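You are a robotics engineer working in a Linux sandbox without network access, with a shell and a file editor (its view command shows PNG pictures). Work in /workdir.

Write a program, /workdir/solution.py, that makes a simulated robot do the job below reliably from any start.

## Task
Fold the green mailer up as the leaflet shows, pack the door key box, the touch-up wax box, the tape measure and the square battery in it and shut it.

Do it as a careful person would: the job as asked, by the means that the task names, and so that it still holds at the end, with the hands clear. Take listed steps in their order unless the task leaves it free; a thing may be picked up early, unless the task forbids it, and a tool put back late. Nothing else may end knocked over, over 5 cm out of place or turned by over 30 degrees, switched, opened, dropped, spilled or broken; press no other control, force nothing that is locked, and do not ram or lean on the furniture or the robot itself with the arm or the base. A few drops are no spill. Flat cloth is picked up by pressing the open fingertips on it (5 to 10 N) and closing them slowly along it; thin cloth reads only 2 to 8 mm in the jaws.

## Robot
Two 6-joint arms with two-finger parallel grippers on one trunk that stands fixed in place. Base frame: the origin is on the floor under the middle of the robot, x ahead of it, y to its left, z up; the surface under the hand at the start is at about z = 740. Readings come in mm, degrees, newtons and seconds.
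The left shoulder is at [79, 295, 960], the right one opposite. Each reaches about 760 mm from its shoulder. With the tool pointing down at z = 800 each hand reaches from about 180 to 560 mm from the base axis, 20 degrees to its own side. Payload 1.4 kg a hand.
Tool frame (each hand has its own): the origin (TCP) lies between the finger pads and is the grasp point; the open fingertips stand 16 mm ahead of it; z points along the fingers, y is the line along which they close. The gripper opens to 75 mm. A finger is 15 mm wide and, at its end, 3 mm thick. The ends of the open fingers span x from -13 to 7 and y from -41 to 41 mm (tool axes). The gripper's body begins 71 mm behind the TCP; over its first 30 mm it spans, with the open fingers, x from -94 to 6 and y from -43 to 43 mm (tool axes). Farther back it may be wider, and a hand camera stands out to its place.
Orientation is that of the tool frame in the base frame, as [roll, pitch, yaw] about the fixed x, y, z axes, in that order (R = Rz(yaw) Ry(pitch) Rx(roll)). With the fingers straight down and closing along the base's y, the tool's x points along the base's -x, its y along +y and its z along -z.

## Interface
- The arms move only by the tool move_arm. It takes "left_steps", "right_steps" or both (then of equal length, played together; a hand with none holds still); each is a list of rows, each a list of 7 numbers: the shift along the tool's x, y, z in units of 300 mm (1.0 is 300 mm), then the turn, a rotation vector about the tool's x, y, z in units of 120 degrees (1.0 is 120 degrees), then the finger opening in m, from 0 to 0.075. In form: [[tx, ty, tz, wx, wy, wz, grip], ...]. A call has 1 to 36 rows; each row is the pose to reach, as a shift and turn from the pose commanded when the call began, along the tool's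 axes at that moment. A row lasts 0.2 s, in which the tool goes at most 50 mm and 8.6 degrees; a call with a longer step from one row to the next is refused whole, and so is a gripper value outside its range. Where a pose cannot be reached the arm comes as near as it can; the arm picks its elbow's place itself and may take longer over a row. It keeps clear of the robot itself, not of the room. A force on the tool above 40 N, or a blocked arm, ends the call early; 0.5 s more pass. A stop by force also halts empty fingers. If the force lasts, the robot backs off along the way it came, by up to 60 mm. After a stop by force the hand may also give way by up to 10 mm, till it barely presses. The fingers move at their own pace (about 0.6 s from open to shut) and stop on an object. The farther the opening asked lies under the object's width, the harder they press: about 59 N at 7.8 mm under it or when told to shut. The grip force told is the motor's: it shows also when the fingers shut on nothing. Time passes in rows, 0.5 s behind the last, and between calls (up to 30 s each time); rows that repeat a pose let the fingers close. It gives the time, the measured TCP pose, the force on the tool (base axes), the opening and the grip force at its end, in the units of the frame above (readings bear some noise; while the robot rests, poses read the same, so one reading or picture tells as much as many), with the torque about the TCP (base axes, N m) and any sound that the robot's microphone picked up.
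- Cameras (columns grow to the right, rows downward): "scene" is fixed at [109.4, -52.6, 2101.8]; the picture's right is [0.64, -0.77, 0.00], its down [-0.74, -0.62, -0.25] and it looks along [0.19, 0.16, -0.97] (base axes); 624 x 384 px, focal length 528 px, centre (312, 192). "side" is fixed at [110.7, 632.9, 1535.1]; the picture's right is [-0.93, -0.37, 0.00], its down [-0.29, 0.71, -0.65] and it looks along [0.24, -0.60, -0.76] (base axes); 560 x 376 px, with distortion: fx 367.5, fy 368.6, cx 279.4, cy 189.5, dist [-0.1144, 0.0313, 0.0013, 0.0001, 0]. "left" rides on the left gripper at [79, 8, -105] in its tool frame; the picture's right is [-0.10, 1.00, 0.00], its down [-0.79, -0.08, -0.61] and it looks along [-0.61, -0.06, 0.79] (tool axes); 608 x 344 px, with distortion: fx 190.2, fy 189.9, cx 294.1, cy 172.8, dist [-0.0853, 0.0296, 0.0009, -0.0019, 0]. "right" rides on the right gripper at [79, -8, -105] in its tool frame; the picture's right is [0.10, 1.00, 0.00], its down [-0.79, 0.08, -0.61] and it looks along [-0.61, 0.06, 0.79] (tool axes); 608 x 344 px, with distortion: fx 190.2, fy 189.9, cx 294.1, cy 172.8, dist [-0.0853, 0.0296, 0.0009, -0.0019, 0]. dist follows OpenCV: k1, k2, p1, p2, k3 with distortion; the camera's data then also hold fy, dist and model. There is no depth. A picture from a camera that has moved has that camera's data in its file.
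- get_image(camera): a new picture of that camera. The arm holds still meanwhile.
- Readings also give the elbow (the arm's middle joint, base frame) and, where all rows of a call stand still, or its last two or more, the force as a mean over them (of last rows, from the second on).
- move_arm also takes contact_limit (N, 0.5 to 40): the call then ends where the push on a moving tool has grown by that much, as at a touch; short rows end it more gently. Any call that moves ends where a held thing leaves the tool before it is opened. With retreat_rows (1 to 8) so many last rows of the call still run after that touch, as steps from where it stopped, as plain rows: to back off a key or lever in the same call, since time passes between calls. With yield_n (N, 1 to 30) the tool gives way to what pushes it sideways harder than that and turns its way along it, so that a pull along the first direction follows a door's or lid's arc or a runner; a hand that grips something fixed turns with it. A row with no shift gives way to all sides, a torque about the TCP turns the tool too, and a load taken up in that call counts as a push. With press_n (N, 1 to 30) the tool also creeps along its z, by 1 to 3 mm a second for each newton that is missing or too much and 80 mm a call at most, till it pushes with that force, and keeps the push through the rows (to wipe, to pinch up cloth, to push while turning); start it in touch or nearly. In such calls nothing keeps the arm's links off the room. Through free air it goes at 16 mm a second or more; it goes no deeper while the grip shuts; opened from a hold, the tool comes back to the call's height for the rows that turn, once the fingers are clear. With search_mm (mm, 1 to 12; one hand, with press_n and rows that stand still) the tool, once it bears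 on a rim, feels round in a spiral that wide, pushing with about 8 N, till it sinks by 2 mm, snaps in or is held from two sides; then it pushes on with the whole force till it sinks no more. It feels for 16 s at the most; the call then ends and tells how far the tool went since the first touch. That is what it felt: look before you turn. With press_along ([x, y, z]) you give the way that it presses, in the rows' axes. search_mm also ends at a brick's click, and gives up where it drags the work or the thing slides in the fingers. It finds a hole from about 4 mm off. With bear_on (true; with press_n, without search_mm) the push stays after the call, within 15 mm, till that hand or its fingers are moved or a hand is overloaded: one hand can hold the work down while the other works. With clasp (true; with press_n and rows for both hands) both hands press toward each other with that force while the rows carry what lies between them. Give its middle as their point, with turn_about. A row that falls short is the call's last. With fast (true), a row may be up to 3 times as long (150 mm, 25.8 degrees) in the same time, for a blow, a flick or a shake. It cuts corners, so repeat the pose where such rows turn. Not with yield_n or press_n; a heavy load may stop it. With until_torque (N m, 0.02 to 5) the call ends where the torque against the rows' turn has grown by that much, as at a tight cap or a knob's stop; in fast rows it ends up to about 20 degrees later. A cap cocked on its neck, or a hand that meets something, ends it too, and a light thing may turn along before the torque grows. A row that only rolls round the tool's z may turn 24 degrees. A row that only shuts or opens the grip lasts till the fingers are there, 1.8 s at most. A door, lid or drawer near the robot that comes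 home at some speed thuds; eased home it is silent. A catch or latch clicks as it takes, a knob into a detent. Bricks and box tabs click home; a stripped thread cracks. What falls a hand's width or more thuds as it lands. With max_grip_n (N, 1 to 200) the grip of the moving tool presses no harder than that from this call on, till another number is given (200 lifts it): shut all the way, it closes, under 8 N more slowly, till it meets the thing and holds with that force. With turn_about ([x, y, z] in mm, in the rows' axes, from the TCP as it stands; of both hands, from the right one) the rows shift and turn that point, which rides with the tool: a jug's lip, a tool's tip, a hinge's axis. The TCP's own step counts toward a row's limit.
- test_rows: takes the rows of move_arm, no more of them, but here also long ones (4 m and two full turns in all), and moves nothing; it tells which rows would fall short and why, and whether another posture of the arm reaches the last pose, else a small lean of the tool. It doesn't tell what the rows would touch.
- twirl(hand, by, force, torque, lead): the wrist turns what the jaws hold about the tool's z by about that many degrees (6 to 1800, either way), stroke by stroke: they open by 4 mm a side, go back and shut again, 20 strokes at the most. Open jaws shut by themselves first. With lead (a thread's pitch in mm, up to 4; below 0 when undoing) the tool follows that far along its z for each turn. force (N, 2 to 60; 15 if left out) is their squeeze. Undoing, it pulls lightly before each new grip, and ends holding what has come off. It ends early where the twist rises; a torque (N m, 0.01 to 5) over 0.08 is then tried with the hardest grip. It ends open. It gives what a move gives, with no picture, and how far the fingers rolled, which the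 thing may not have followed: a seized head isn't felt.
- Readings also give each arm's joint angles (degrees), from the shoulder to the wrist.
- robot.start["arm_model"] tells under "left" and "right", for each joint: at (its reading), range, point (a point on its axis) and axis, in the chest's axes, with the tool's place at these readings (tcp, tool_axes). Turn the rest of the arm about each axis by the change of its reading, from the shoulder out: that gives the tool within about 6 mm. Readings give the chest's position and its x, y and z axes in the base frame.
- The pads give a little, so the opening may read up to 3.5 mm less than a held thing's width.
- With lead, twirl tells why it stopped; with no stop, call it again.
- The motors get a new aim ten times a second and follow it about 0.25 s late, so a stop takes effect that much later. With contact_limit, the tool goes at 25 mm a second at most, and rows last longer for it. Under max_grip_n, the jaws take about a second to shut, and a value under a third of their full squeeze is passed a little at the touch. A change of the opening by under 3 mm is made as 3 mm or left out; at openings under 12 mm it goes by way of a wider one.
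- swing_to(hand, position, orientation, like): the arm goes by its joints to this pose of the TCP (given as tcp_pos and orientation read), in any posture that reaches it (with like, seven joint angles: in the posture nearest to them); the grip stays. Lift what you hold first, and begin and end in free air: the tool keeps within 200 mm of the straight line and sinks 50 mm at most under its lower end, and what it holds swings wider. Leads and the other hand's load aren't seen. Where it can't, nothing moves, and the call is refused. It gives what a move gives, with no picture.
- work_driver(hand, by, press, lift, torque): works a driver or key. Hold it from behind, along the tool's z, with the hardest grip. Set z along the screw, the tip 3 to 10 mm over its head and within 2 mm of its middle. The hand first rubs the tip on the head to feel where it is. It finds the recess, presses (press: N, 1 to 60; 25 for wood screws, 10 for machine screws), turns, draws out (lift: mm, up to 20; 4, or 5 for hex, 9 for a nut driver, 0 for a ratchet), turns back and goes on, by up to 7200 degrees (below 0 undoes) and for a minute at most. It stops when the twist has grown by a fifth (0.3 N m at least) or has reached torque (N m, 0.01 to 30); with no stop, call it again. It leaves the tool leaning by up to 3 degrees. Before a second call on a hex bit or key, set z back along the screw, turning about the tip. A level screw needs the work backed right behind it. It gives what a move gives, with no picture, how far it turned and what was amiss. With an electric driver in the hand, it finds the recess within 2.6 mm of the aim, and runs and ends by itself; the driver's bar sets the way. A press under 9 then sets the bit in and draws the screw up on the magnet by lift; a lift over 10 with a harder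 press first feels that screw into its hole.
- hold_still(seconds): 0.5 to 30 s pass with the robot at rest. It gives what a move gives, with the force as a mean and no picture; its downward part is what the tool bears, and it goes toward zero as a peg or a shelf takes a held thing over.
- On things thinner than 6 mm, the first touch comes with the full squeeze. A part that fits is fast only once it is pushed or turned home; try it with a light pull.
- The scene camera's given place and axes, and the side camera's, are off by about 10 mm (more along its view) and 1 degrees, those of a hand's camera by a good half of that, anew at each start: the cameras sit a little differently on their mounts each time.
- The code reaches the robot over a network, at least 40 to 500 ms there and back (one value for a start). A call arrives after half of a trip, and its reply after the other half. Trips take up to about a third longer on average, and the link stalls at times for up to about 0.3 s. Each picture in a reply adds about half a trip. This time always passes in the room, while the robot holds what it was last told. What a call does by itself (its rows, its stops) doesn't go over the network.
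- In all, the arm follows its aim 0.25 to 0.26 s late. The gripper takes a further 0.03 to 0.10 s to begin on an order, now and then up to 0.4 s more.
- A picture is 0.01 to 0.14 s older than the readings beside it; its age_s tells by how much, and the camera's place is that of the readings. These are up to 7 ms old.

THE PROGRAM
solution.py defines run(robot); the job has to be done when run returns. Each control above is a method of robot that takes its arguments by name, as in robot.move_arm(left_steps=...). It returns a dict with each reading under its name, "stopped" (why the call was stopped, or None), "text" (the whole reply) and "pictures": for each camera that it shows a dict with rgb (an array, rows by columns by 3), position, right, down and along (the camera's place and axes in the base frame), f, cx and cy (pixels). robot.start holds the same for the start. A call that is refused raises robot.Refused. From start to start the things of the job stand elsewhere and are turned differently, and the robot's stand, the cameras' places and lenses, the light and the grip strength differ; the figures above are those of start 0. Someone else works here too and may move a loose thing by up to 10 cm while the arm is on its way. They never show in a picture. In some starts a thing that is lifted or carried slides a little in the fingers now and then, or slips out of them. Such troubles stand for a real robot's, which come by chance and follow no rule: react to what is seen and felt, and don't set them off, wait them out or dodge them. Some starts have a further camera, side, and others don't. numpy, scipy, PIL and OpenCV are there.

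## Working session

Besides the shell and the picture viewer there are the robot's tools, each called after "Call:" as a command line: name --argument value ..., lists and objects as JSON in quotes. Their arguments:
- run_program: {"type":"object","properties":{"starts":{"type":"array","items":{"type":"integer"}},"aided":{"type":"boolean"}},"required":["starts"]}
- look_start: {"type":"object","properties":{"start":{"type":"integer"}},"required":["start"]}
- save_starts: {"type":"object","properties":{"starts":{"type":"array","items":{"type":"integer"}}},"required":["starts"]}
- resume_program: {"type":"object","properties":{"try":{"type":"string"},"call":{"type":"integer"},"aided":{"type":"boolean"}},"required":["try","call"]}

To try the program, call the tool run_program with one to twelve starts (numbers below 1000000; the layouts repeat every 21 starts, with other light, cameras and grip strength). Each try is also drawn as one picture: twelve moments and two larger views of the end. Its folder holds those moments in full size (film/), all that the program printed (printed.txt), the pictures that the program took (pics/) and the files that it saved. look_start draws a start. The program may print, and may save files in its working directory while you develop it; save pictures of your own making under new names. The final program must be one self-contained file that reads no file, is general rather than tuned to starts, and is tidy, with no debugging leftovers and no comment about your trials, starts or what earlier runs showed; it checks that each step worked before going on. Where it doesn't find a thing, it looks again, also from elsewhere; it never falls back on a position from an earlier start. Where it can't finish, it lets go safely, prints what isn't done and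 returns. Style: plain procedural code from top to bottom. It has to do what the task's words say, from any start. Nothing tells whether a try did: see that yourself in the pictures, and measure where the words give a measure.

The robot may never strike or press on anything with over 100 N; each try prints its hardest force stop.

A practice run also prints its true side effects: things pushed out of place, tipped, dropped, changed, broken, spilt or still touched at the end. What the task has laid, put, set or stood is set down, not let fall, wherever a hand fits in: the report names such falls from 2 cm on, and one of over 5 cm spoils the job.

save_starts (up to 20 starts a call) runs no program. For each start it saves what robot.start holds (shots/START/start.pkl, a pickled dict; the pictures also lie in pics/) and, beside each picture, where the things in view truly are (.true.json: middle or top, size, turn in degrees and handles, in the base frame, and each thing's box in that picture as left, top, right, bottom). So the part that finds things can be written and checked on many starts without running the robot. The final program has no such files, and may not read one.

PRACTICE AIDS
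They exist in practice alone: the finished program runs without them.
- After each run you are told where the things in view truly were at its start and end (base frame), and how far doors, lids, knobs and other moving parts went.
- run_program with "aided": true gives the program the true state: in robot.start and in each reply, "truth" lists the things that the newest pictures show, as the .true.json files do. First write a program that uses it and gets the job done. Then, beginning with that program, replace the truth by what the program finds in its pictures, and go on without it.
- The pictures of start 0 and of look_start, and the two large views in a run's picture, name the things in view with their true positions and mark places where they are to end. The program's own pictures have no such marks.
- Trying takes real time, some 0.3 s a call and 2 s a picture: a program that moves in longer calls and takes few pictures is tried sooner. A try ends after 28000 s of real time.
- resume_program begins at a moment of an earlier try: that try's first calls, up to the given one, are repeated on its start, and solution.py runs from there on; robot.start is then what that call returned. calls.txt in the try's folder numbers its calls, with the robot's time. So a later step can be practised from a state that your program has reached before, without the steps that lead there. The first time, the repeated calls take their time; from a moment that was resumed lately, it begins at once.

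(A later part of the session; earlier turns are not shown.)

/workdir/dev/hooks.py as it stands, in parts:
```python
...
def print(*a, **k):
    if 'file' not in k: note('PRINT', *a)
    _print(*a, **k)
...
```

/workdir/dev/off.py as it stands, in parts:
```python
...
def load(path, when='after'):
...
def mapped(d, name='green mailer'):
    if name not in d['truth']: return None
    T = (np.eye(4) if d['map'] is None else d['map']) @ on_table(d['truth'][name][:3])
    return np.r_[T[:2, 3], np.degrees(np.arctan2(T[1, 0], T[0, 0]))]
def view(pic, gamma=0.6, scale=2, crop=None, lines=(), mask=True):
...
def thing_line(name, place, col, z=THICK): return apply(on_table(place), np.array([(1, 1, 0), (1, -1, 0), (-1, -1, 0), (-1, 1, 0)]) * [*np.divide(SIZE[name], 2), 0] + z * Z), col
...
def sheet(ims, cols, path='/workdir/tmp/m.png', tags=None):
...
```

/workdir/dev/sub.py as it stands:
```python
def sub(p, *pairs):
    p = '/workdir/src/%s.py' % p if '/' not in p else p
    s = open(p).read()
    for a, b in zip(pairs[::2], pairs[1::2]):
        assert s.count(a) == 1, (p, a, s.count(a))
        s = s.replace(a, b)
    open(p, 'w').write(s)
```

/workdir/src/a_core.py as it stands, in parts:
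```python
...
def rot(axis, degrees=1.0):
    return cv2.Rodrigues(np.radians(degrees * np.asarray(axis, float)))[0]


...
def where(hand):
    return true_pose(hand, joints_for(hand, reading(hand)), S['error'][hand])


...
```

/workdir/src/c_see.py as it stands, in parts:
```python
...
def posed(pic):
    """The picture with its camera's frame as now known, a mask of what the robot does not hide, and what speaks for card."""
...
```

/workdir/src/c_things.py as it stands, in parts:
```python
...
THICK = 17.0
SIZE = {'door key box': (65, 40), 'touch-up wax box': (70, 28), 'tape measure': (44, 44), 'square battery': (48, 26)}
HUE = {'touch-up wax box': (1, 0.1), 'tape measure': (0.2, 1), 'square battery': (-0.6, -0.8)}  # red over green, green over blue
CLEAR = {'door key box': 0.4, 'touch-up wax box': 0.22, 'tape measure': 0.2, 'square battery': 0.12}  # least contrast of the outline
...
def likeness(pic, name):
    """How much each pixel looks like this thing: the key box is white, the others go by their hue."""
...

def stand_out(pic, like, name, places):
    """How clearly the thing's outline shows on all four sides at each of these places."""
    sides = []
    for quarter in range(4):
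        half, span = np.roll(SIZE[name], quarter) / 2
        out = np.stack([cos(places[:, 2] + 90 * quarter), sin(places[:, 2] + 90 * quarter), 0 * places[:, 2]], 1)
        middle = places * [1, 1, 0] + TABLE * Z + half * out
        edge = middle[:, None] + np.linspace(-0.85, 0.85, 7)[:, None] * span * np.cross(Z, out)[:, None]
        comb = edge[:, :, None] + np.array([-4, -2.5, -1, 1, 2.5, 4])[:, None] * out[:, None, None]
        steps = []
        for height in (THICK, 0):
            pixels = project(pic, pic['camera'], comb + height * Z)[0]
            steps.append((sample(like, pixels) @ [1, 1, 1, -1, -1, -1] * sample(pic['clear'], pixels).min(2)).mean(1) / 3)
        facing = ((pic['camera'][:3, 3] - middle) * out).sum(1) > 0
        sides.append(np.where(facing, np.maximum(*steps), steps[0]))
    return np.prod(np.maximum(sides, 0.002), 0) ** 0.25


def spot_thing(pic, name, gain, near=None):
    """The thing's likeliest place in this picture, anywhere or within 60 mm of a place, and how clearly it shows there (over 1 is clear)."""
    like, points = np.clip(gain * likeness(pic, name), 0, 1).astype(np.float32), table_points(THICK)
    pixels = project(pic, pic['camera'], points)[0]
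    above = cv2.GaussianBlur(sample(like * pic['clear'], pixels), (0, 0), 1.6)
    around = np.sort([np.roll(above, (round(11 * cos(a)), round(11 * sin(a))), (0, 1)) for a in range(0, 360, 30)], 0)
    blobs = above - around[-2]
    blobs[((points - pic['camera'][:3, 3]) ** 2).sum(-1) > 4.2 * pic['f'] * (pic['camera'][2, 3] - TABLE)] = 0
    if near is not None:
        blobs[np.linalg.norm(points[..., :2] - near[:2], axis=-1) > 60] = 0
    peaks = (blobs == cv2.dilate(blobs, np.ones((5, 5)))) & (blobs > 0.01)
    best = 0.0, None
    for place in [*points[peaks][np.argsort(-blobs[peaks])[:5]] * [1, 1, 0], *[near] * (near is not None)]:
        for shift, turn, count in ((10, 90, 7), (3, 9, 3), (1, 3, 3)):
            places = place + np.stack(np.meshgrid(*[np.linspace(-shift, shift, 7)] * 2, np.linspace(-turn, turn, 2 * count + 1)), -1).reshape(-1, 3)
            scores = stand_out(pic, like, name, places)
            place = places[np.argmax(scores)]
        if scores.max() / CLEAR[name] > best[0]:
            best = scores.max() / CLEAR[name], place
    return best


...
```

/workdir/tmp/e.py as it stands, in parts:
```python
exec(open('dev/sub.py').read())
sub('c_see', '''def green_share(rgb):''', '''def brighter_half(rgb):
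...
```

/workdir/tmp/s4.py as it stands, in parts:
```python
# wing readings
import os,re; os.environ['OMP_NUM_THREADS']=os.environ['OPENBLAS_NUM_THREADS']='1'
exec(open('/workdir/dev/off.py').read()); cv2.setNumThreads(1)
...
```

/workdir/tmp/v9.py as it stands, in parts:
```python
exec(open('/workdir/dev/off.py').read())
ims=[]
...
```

View /workdir/tmp/m.png

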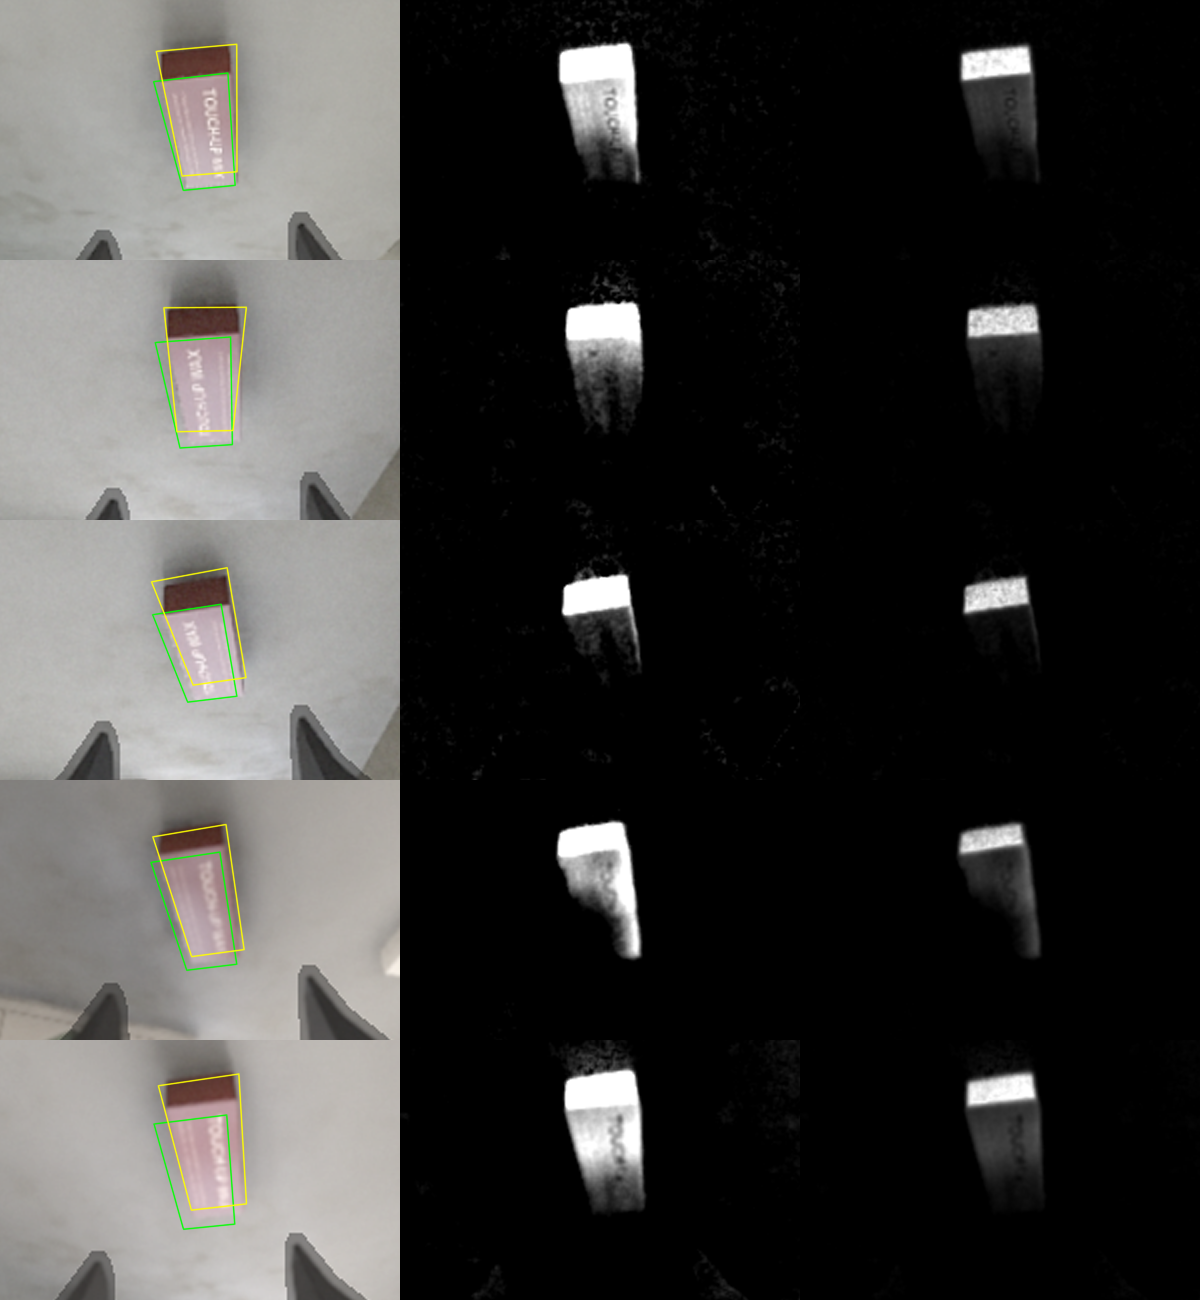

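```bash
cd /workdir; cat > tmp/s5.py <<'E'
import os,re; os.environ['OMP_NUM_THREADS']=os.environ['OPENBLAS_NUM_THREADS']='1'
exec(open('/workdir/dev/off.py').read()); cv2.setNumThreads(1)
src=open('src/c_things.py').read()
a=src.index('def stand_out'); b=src.index('def spot_thing')
exec(src[a:b].replace('np.maximum(*steps)','steps[1] if FOOT else np.maximum(*steps)'))
V=[(0,4,0.1),(1,4,0.1),(1,4,0),(1,8,0),(1,2,0),(0,2,0)]
def one(f):
    global FOOT
    d=load(f); n=d['name']; t=mapped(d,n); p=posed(d['pics'][-1]); per=90 if n=='tape measure' else 180
    out=[]
    for FOOT,g,h in V:
        HUE['touch-up wax box']=(1,h)
        c,q=spot_thing(p,n,g,d['near']); e=rot(Z,-t[2])@np.r_[q[:2]-t[:2],0]; out.append((c,abs(e[0]),abs(e[1]),(q[2]-t[2]+per/2)%per-per/2))
    return f,n,np.linalg.norm(d['near'][:2]-t[:2]),out
from multiprocessing import Pool
with Pool(2) as p: R=p.map(one,sorted(glob.glob('runs/05[03]_*/spot_*')+glob.glob('runs/049_*/spot_*')),4)
for n in SIZE:
    A=np.array([r[3] for r in R if r[1]==n and r[2]<60]); print(n,len(A),'\n min clear',A[...,0].min(0),'median',np.median(A[...,0],0),'\n along rms',np.sqrt((A[...,1]**2).mean(0)),'max',A[...,1].max(0),'\n across rms',np.sqrt((A[...,2]**2).mean(0)),'max',A[...,2].max(0),'\n ang rms',np.sqrt((A[...,3]**2).mean(0)),'max',np.abs(A[...,3]).max(0))
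E
python3 tmp/s5.py
```

```text
door key box 39 
 min clear [0.4 0.4 0.4 0.3 0.4 1.6] median [1.9 0.5 0.5 0.5 0.5 2.2] 
 along rms [ 3.8 11.8 11.8 15.7  7.8  3.8] max [11.  42.  42.  46.3 16.2 11.2] 
 across rms [ 2.2  3.8  3.8 19.1  2.9  2.2] max [ 4.7 10.6 10.6 62.2  9.2  4.6] 
 ang rms [ 0.9 22.6 22.6 29.7 12.   0.7] max [ 2.6 89.6 89.6 80.4 40.2  1.8]
touch-up wax box 48 
 min clear [0.7 0.4 0.8 1.2 0.4 0.6] median [3.7 3.7 3.8 3.6 3.6 3.6] 
 along rms [5.3 3.3 3.2 3.3 3.2 4.2] max [16.6  9.9  8.5  8.8  8.2 15.6] 
 across rms [2.6 2.6 2.6 2.5 2.6 2.6] max [5.9 6.7 5.7 5.7 6.7 6.7] 
 ang rms [0.9 1.8 0.7 1.2 1.8 1.8] max [ 4.3 10.3  1.6  3.1 10.3 10.3]
tape measure 50 
 min clear [1.4 1.8 1.8 1.5 1.7 1.7] median [3.6 3.6 3.6 3.4 3.5 3.5] 
 along rms [2.9 2.8 2.8 2.8 2.9 2.9] max [6.2 6.2 6.2 5.9 6.2 6.2] 
 across rms [3.3 2.2 2.2 2.3 2.3 2.3] max [17.2  5.   5.   5.6  5.6  5.6] 
 ang rms [4.3 5.3 5.3 6.6 6.8 6.8] max [26.7 29.8 29.8 39.4 38.6 38.6]
square battery 47 
 min clear [4.9 3.1 3.1 3.8 2.1 4.4] median [6.1 6.  6.  6.4 4.6 5.4] 
 along rms [3.9 3.  3.  2.9 2.9 4.5] max [9.6 7.7 7.7 7.  7.7 9.9] 
 across rms [2.1 2.1 2.1 2.1 2.1 2.3] max [4.9 4.9 4.9 4.5 4.9 5.7] 
 ang rms [1.2 1.4 1.4 1.4 2.9 1. ] max [ 2.8  4.7  4.7  3.7 15.7  2.2]
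```

```bash
cd /workdir; cat > tmp/e1.py <<'E'
exec(open('dev/sub.py').read())
sub('c_things', "np.where(facing, np.maximum(*steps), steps[0])", "np.where(facing, steps[1] if name in HUE else np.maximum(*steps), steps[0])",
"'touch-up wax box': (1, 0.1)", "'touch-up wax box': (1, 0)")
E
python3 tmp/e1.py; cat > tmp/v9.py <<'E'
exec(open('/workdir/dev/off.py').read())
ims=[];tags=[]
for f in sorted(glob.glob('runs/05[03]_*/spot_*')+glob.glob('runs/049_*/spot_*')):
    if pickle.load(open(f,'rb'))['name']!='tape measure': continue
    d=load(f); p=posed(d['pics'][-1]); n=d['name']; t=mapped(d,n); c,q=spot_thing(p,n,4,d['near']); e=(q[2]-t[2]+45)%90-45
    if abs(e)<4: continue
    cr=(np.r_[t[:2],750],300,240); print(f,c,e,(d['near'][2]-t[2]+45)%90-45)
    ims.append(view(p,scale=2,crop=cr,lines=[thing_line(n,t,(0,255,0)),thing_line(n,q,(255,0,0))]))
    ims.append(view(dict(p,rgb=np.repeat(255*np.clip(4*likeness(p,n),0,1)[...,None],3,2)),gamma=1,scale=2,crop=cr))
sheet(ims[:16],4)
E
python3 tmp/v9.py
```

```text
runs/049_start7/spot_0076.pkl 3.1953846543362374 -5.088212912401701 10.76892994474116
runs/050_start5/spot_0076.pkl 2.0258408495858427 18.731161232474363 -21.697410196097067
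runs/053_start5/spot_0076.pkl 1.7729769477046178 29.758374660550217 -24.670196768021214
```

View /workdir/tmp/m.png

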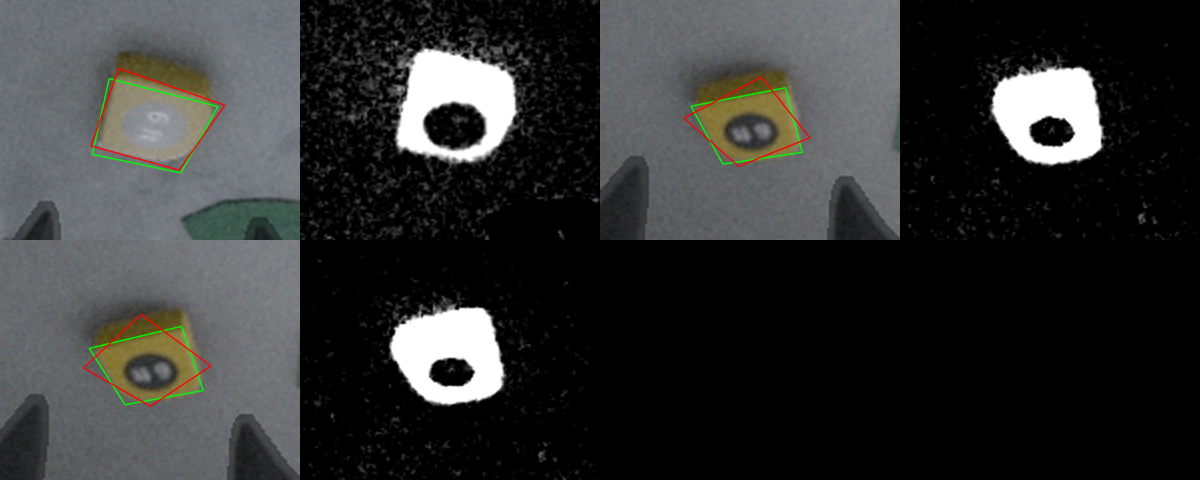

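```bash
cd /workdir; wc -l src/*; cat src/a_core.py src/b_model.py
```

```text
  302 src/a_core.py
   89 src/b_model.py
  361 src/c_see.py
  105 src/c_things.py
  399 src/d_fold.py
  170 src/e_pack.py
  191 src/f_run.py
 1617 total
"""Fold the green mailer up, pack the four things in it and shut it.

Lengths are in mm, angles in degrees, poses are 4 x 4 matrices. The box frame has its origin under the middle of the
mailer's base, u toward the right side wall and v toward the lid. A step that goes wrong raises RuntimeError.
"""
import re
from contextlib import suppress
from itertools import product

import cv2
import numpy as np
from scipy.spatial.transform import Rotation

HANDS = ('left', 'right')
X, Y, Z = np.eye(3)
TABLE = 740.0
WALL = -450.0  # the room's wall may stand this near on the right
S = {}  # all that the program knows at the moment


def expect(condition, trouble):
    if not condition:
        raise RuntimeError(trouble)


# ---------------------------------------------------------------- geometry

def sin(degrees):
    return np.sin(np.radians(degrees))


def cos(degrees):
    return np.cos(np.radians(degrees))


def wrapped(degrees):
    return (degrees + 180) % 360 - 180


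def unit(vector):
    return np.asarray(vector, float) / (np.linalg.norm(vector) + 1e-12)


def rot(axis, degrees=1.0):
    return cv2.Rodrigues(np.radians(degrees * np.asarray(axis, float)))[0]


def turn_of(T):
    return Rotation.from_matrix(T[:3, :3]).as_rotvec(degrees=True)


def aim(z, x):
    """The orientation with this z axis whose x axis comes nearest to x."""
    z = unit(z)
    x = unit(x - z * np.dot(x, z))
    return np.column_stack([x, np.cross(z, x), z])


def frame(R, p):
    T = np.eye(4)
    T[:3, :3], T[:3, 3] = R, p
    return T


def inv(T):
    return frame(T[:3, :3].T, -T[:3, :3].T @ T[:3, 3])


def apply(T, points):
    return np.asarray(points, float) @ T[:3, :3].T + T[:3, 3]


def shifted(T, by):
    return frame(T[:3, :3], T[:3, 3] + by)


def nudged(T, by):
    return frame(rot(by[3:]) @ T[:3, :3], T[:3, 3] + by[:3])


def blend(A, B, share):
    return frame(A[:3, :3] @ rot(turn_of(inv(A) @ B), share), A[:3, 3] + share * (B[:3, 3] - A[:3, 3]))


def on_table(place):
    """The frame of a place on the table, given as x, y and yaw."""
    return frame(rot(Z, place[2]), [place[0], place[1], TABLE])


def between(table, value):
    return [np.interp(value, table[:, 0], column) for column in table.T]


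def solve(residuals, x, centre, sigma, scale, rounds):
    """Robust Gauss-Newton fit with a Gaussian prior. Gives the estimate and its covariance."""
    prior = 1 / np.asarray(sigma, float) ** 2
    for _ in range(rounds):
        r = residuals(x)
        J = np.array([(residuals(x + 0.01 * e) - r) / 0.01 for e in np.eye(len(x))]).T
        weight = 1 / (scale ** 2 + r ** 2)
        cover = np.linalg.inv(J.T @ (J * weight[:, None]) + np.diag(prior))
        x = x - cover @ (J.T @ (weight * r) + prior * (x - centre))
    return x, cover


# ---------------------------------------------------------------- the arms

LOWEST = np.array([-148, -88, 2, -88, 2, -118])
HIGHEST = np.array([173, 118, 175, 88, 178, 118])
STIFFNESS = np.array([80, 80, 80, 10, 10, 10])  # N m per radian
TIP = np.array([2, 0, 13.5])  # between the fingertips, in the tool frame

# The readings' errors: six joint offsets, the shoulder's place, two sags under gravity, the tool's place and turn.
ERROR_SIGMA = np.array([1.0, 2, 2.5, 3, 2, 1.5, 4, 4, 4, 1.0, 1.5, 0.7, 0.5, 0.7, 0.3, 0.3, 0.3])


def other(hand):
    return HANDS[1 - HANDS.index(hand)]


def side_of(hand):
    return 1 if hand == 'left' else -1


def links(hand, q):
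    """The frames of the upper arm, the forearm, the wrist and the tool at these joint angles."""
    s = side_of(hand)
    upper = frame(rot(Z, -s * q[0]), [60, 300 * s, 960]) @ frame(rot(Y, q[1]), 20 * X)
    fore = upper @ frame(rot(Y, q[2] - 90), 264 * Z)
    wrist = fore @ frame(rot(Y, q[3]), [245, 0, 60])
    flange = wrist @ frame(rot(Z, s * (q[4] - 90)) @ rot(X, -s * q[5]), 74 * X)
    return upper, fore, wrist, flange @ frame(rot(Y, 90), [166.3, 0, -44])


def pose_for(hand, q):
    return links(hand, q)[-1]


def joints_for(hand, T):
    s = side_of(hand)
    wrist = apply(T, [-44, 0, -166.3]) - [60, 300 * s, 960]
    bearing = np.arctan2(wrist[1], wrist[0])
    L = rot(Z, -np.degrees(bearing)) @ T[:3, :3]
    pitch = np.arctan2(-L[2, 2], L[0, 2])
    out, up = np.hypot(*wrist[:2]) - 20 - 74 * np.cos(pitch), wrist[2] + 74 * np.sin(pitch)
    bend = np.arccos(np.clip((out ** 2 + up ** 2 - 264 ** 2 - 252.2 ** 2) / (2 * 264 * 252.2), -1, 1))
    upper = np.arctan2(out, up) - np.arctan2(252.2 * np.sin(bend), 264 + 252.2 * np.cos(bend))
    swing, roll = np.arcsin(np.clip(L[1, 2], -1, 1)), np.arctan2(L[1, 0], L[1, 1])
    return np.degrees([-s * bearing, upper, bend, pitch - upper - bend, s * swing, -s * roll]) + [0, 0, 13.76, 76.24, 90, 0]


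def leeway(hand, T):
    """Degrees left at this pose till a joint's end or the stretched elbow."""
    q = joints_for(hand, T)
    return min(np.min(q - LOWEST), np.min(HIGHEST - q), q[2] - 30)


def gravity_share(q):
    upper, fore = sin(q[1]), sin(q[1] + q[2] - 13.76)
    return np.array([0, upper + 0.57 * fore - 1.3, fore - 0.85, 0, 0, 0])


def joint_error(q, error):
    return error[:6] + gravity_share(q) * np.r_[0, error[9:11], 0, 0, 0]


def true_pose(hand, q, error):
    return shifted(pose_for(hand, q + joint_error(q, error)), error[6:9]) @ nudged(np.eye(4), error[11:])


def joints_to_read(hand, T):
    """What the joints read when the hand truly stands at this pose."""
    error = S['error'][hand]
    q = joints_for(hand, shifted(T @ inv(nudged(np.eye(4), error[11:])), -error[6:9]))
    return q - joint_error(q - error[:6], error)


def reading(hand):
    R = Rotation.from_euler('xyz', S['reply'][hand + '_orientation'], degrees=True).as_matrix()
    return frame(R, S['reply'][hand + '_tcp_pos'])


def where(hand):
    return true_pose(hand, joints_for(hand, reading(hand)), S['error'][hand])


def width(hand):
    return S['reply'][hand + '_gripper_width']


def pressing(hand, T, force):
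    """The pose to ask for so that the fingertips, held up at the pose T, push with this force."""
    q = joints_for(hand, T)
    levers = np.array([apply(pose_for(hand, q + e), TIP) - apply(pose_for(hand, q - e), TIP) for e in np.eye(6)]) / 2
    return pose_for(hand, q + np.degrees(np.degrees(levers @ force) / 1000 / STIFFNESS))


# ---------------------------------------------------------------- moving

def in_rows(last, paths, grips, step, turn):
    """Cut the hands' paths into short rows of pose and opening. A grip is one opening, or one for each pose."""
    rows = {hand: [] for hand in paths}
    for k in range(max(map(len, paths.values()))):
        goal = {hand: path[min(k, len(path) - 1)] for hand, path in paths.items()}
        moves = [inv(last[hand]) @ goal[hand] for hand in paths]
        count = int(max(max(np.linalg.norm(M[:3, 3]) / step, np.linalg.norm(turn_of(M)) / turn) for M in moves) + 1)
        for hand in paths:
            grip = np.ravel(grips.get(hand, S['grip'][hand]))
            opening = float(grip[min(k, len(grip) - 1)])
            rows[hand] += [(blend(last[hand], goal[hand], (i + 1) / count), opening) for i in range(count)]
        last = goal
    return rows


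def play(paths, grips, **options):
    """Send these commanded poses to the robot. If card slips from a pinch and ends the call, go on with the rest."""
    rows = in_rows(S['command'], paths, grips, 48.0, 8.4)
    steps, idle = {}, dict(S['command'])
    for hand in paths:
        moves = [(inv(S['command'][hand]) @ T, opening) for T, opening in rows[hand][:36]]
        steps[hand + '_steps'] = [np.r_[M[:3, 3] / 300, turn_of(M) / 120, opening / 1000].tolist() for M, opening in moves]
        S['command'][hand], S['grip'][hand] = rows[hand][len(moves) - 1]
    reply = S['reply'] = S['robot'].move_arm(**steps, **options)
    S['clicks'] += reply['text'].count('click')
    count, done = len(rows[hand]), 36
    if 'short by' in reply['text']:
        S['astray'] |= set(paths)
    if reply['stopped']:
        S['command'], S['astray'] = {hand: reading(hand) for hand in HANDS}, set(HANDS)
        slip = re.search(r'row (\d+).*left the tool', reply['stopped'])
        if S['carrying'] or not slip:
            S['goal'] = {hand: where(hand) for hand in HANDS}
            raise RuntimeError(reply['stopped'])
        done = min(int(slip.group(1)), count - 1)
        rows = {hand: rows.get(hand, [(idle[hand], S['grip'][hand])] * count) for hand in HANDS}
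    if done < count:
        play({h: [T for T, _ in rows[h][done:]] for h in rows}, {h: [opening for _, opening in rows[h][done:]] for h in rows})


def drive(paths, grips=None, step=25.0, turn=5.0, rest=0, **options):
    """Take the true hands through lists of poses, making up for the joints' errors and friction."""
    commands, openings = {}, {}
    for hand, rows in in_rows(S['goal'], paths, grips or {}, step, turn).items():
        joints = joints_for(hand, reading(hand))
        lead = joints_for(hand, S['command'][hand]) - joints
        commands[hand], openings[hand] = [], []
        for T, opening in rows + rows[-1:] * rest:
            q = joints_to_read(hand, T)
            friction = np.array([0.3, np.clip(1.15 + 0.9 * gravity_share(q)[1], 0.8, 1.4), 0.65, 0.68, 0.7, 0.76])
            moving = np.abs(q - joints) > 0.08
            lead = np.where(moving, friction * np.sign(q - joints), np.clip(lead, -friction, friction))
            joints = np.where(moving, q, joints)
            commands[hand].append(pose_for(hand, np.clip(joints + lead, LOWEST + 1, HIGHEST - 1)))
            openings[hand].append(opening)
        S['goal'][hand] = paths[hand][-1]
    play(commands, openings, **options)


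def move(hand, *poses, grip=None, **options):
    drive({hand: list(poses) or [S['goal'][hand]]}, None if grip is None else {hand: grip}, **options)


def by_joints(hand, *poses):
    """A path from the hand's present goal through these poses, straight in the joints."""
    stops = [joints_for(hand, T) for T in (S['goal'][hand], *poses)]
    return [pose_for(hand, q) for a, b in zip(stops, stops[1:]) for q in np.linspace(a, b, 2 + int(np.abs(b - a).max() / 4.5))[1:]]


def travel(hand, *poses, grip=None):
    move(hand, *by_joints(hand, *poses), grip=grip, step=42, turn=7.5)


def find_command(hand):
    """Learn where the commanded pose is: free joints come to rest evenly on both sides of it."""
    q, rests = joints_for(hand, S['command'][hand]), []
    for sway in (3, -3):
        play({hand: [pose_for(hand, q + sway)] * 2 + [pose_for(hand, q)] * 2}, {})
        rests.append(joints_for(hand, reading(hand)))
    S['command'][hand] = pose_for(hand, np.mean(rests, 0))
    S['goal'][hand] = where(hand)
    S['astray'].discard(hand)


def upright(hand, point, lean):
    """The pose with the tips at this point of the room, the hand leaning toward its own side and its camera toward the robot."""
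    R = aim([0, -side_of(hand) * sin(lean), -cos(lean)], -X)
    return frame(R, point - R @ TIP)


def lookout(hand):
    return upright(hand, [390, 225 * side_of(hand), 965], 30)


def stand_back(*hands):
    """Take the hands to their lookouts, where they are out of the way and their cameras see the mailer."""
    away = [hand for hand in hands if not np.allclose(S['goal'][hand], lookout(hand), atol=0.5)]
    if away:
        drive({hand: by_joints(hand, lookout(hand)) for hand in away}, dict.fromkeys(away, 75), 42, 7.5, rest=1)
    for hand in sorted(S['astray'] & set(hands)):
        find_command(hand)


# ---------------------------------------------------------------- the shapes of the mailer and of the robot

CARD = 2.9
MIDDLE = np.array([0, 55, 0])  # of the flat blank


def mirrored(points):
    return [(-u, v) for u, v in points[::-1]]


def panels():
    """Each panel of the flat blank: its parent, a point and the axis of its crease, and its corners. The base can tip backward."""
    front = [(0.1, -100.5), (5.5, -102), (9.5, -106), (11, -111.5), (85, -111.5), (85, -54)]
    tuck = [(71.5, 216.5), (71.5, 250), (70, 257), (66, 263), (60, 267), (53, 268)]
    ear = [(85, 57), (130, 57), (133, 60.5), (133, 95), (109, 108), (85, 110.5)]
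    wing = [(77, 113), (85, 115), (94, 119.5), (106, 130), (117, 144), (125, 159), (125, 192), (77, 209)]
    table = {'base': ('table', 54 * Y, -X, [(88.3, -54), (88.3, 54), (-88.3, 54), (-88.3, -54)])}
    for name, parent, v, half in (('front', 'base', -54, front), ('back', 'base', 54, [(85, 54), (85, 111.7)]),
                                  ('lid', 'back', 111.7, [(77, 111.7), (77, 216.5)]), ('tuck', 'lid', 216.5, tuck)):
        table[name] = parent, v * Y, np.sign(v) * X, half + mirrored(half)
    for name, parent, u, corners in (
            ('front ear', 'front', 85, [(u, -v) for u, v in ear[::-1]]), ('back ear', 'back', 85, ear), ('wing', 'lid', 77, wing),
            ('outer', 'base', 88.3, [(88.3, -54.3), (146.3, -54.3), (146.3, 54.3), (88.3, 54.3)]),
            ('top', 'outer', 146.3, [(146.3, -51), (153.2, -51), (153.2, 51), (146.3, 51)]),
            ('inner', 'top', 153.2, [(153.2, -50.5), (207.5, -47.5), (207.5, 47.5), (153.2, 50.5)])):
        for s, side in ((1, 'right '), (-1, 'left ')):
            table[side + name] = parent if parent in table else side + parent, s * u * X, -s * Y, corners if s > 0 else mirrored(corners)
    return table


PANELS = panels()
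FOLDS = list(PANELS)


def panel_frames(folds):
    """Where each panel's flat coordinates come to lie in the box frame at these fold angles."""
    frames = {}
    for name in FOLDS:
        parent, crease, axis, _ = PANELS[name]
        R, pivot = rot(axis, folds.get(name, 0.0)), crease + CARD / 2 * Z
        frames[name] = frames.get(parent, np.eye(4)) @ frame(R, pivot - R @ pivot)
    return frames


def rims(spacing=4.5):
    """Points all round each panel: the panel's number, the point and the outward normal."""
    samples = []
    for number, (*_, corners) in enumerate(PANELS.values()):
        corners = np.pad(np.array(corners, float), ((0, 0), (0, 1)))
        for a, b in zip(corners, np.roll(corners, -1, 0)):
            count = max(1, round(np.linalg.norm(b - a) / spacing))
            samples += [(number, a + (i + 0.5) / count * (b - a), unit(np.cross(b - a, Z))) for i in range(count)]
    return map(np.array, zip(*samples))


RIM_PANEL, RIM_POINT, RIM_NORMAL = rims()


def folded(box, folds, points, numbers=RIM_PANEL):
    """Where these points of the numbered panels are in the room."""
    frames = (box @ np.array(list(panel_frames(folds).values())))[numbers]
    return np.einsum('nij,nj->ni', frames[:, :3, :3], points) + frames[:, :3, 3]


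# The outline of a finger as its camera sees it, from the inner face of the jaw.
FINGER = np.array([(-47.1, 1.9, -35.2), (-16.1, -0.2, -0.7), (-3.3, -0.4, 12.8), (5.1, -0.4, 13.4), (8.4, 1.4, 14.5),
                   (7.9, 6.9, -13.9), (8.3, 21.7, -50.3), (11.3, 21.2, -61.0)])

# Balls that fill the upper arm, the forearm, the wrist and the hand: link, centre and radius.
BALLS = np.array([(0, 0, 0, z, 48) for z in range(0, 281, 40)] + [(1, x, 0, 60, 36) for x in range(0, 246, 35)]
                 + [(2, 37, 0, 29, 20), (2, 75, 0, 0, 30), (2, 75, 0, 40, 30), (2, 77, 0, 83, 34), (3, -44, 0, -160, 30), (3, -44, 0, -120, 28)]
                 + [(3, x, y, -84, 18) for x in (-9, -45, -80) for y in (-28, 0, 28)]
                 + [(3, 10, 0, -120, 11), (3, 32, 0, -120, 11), (3, 54, 0, -118, 11), (3, 82, 0, -116, 19)], float)
FINGER_BALLS = np.array([(1, 2, 7, 7), (-6, 3, -12, 12), (-12, 7, -35, 18), (-8, 10, -55, 15), (-40, 6, -55, 15), (-72, 6, -62, 15)], float)


def bulk(hand, T, opening):
    """Centres and radii of the balls that fill an arm with its hand at this pose."""
    frames = links(hand, joints_for(hand, T))
    jaw = FINGER_BALLS[:, :3] + opening / 2 * Y
    centres = [apply(frames[int(ball[0])], ball[1:4]) for ball in BALLS]
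    return np.vstack([centres, apply(T, jaw), apply(T, jaw * [1, -1, 1])]), np.r_[BALLS[:, 4], FINGER_BALLS[:, 3], FINGER_BALLS[:, 3]]




def wall_gap(hand, T):
    centres, radii = bulk(hand, T, 75)
    return np.min(centres[:, 1] - radii) - WALL
```

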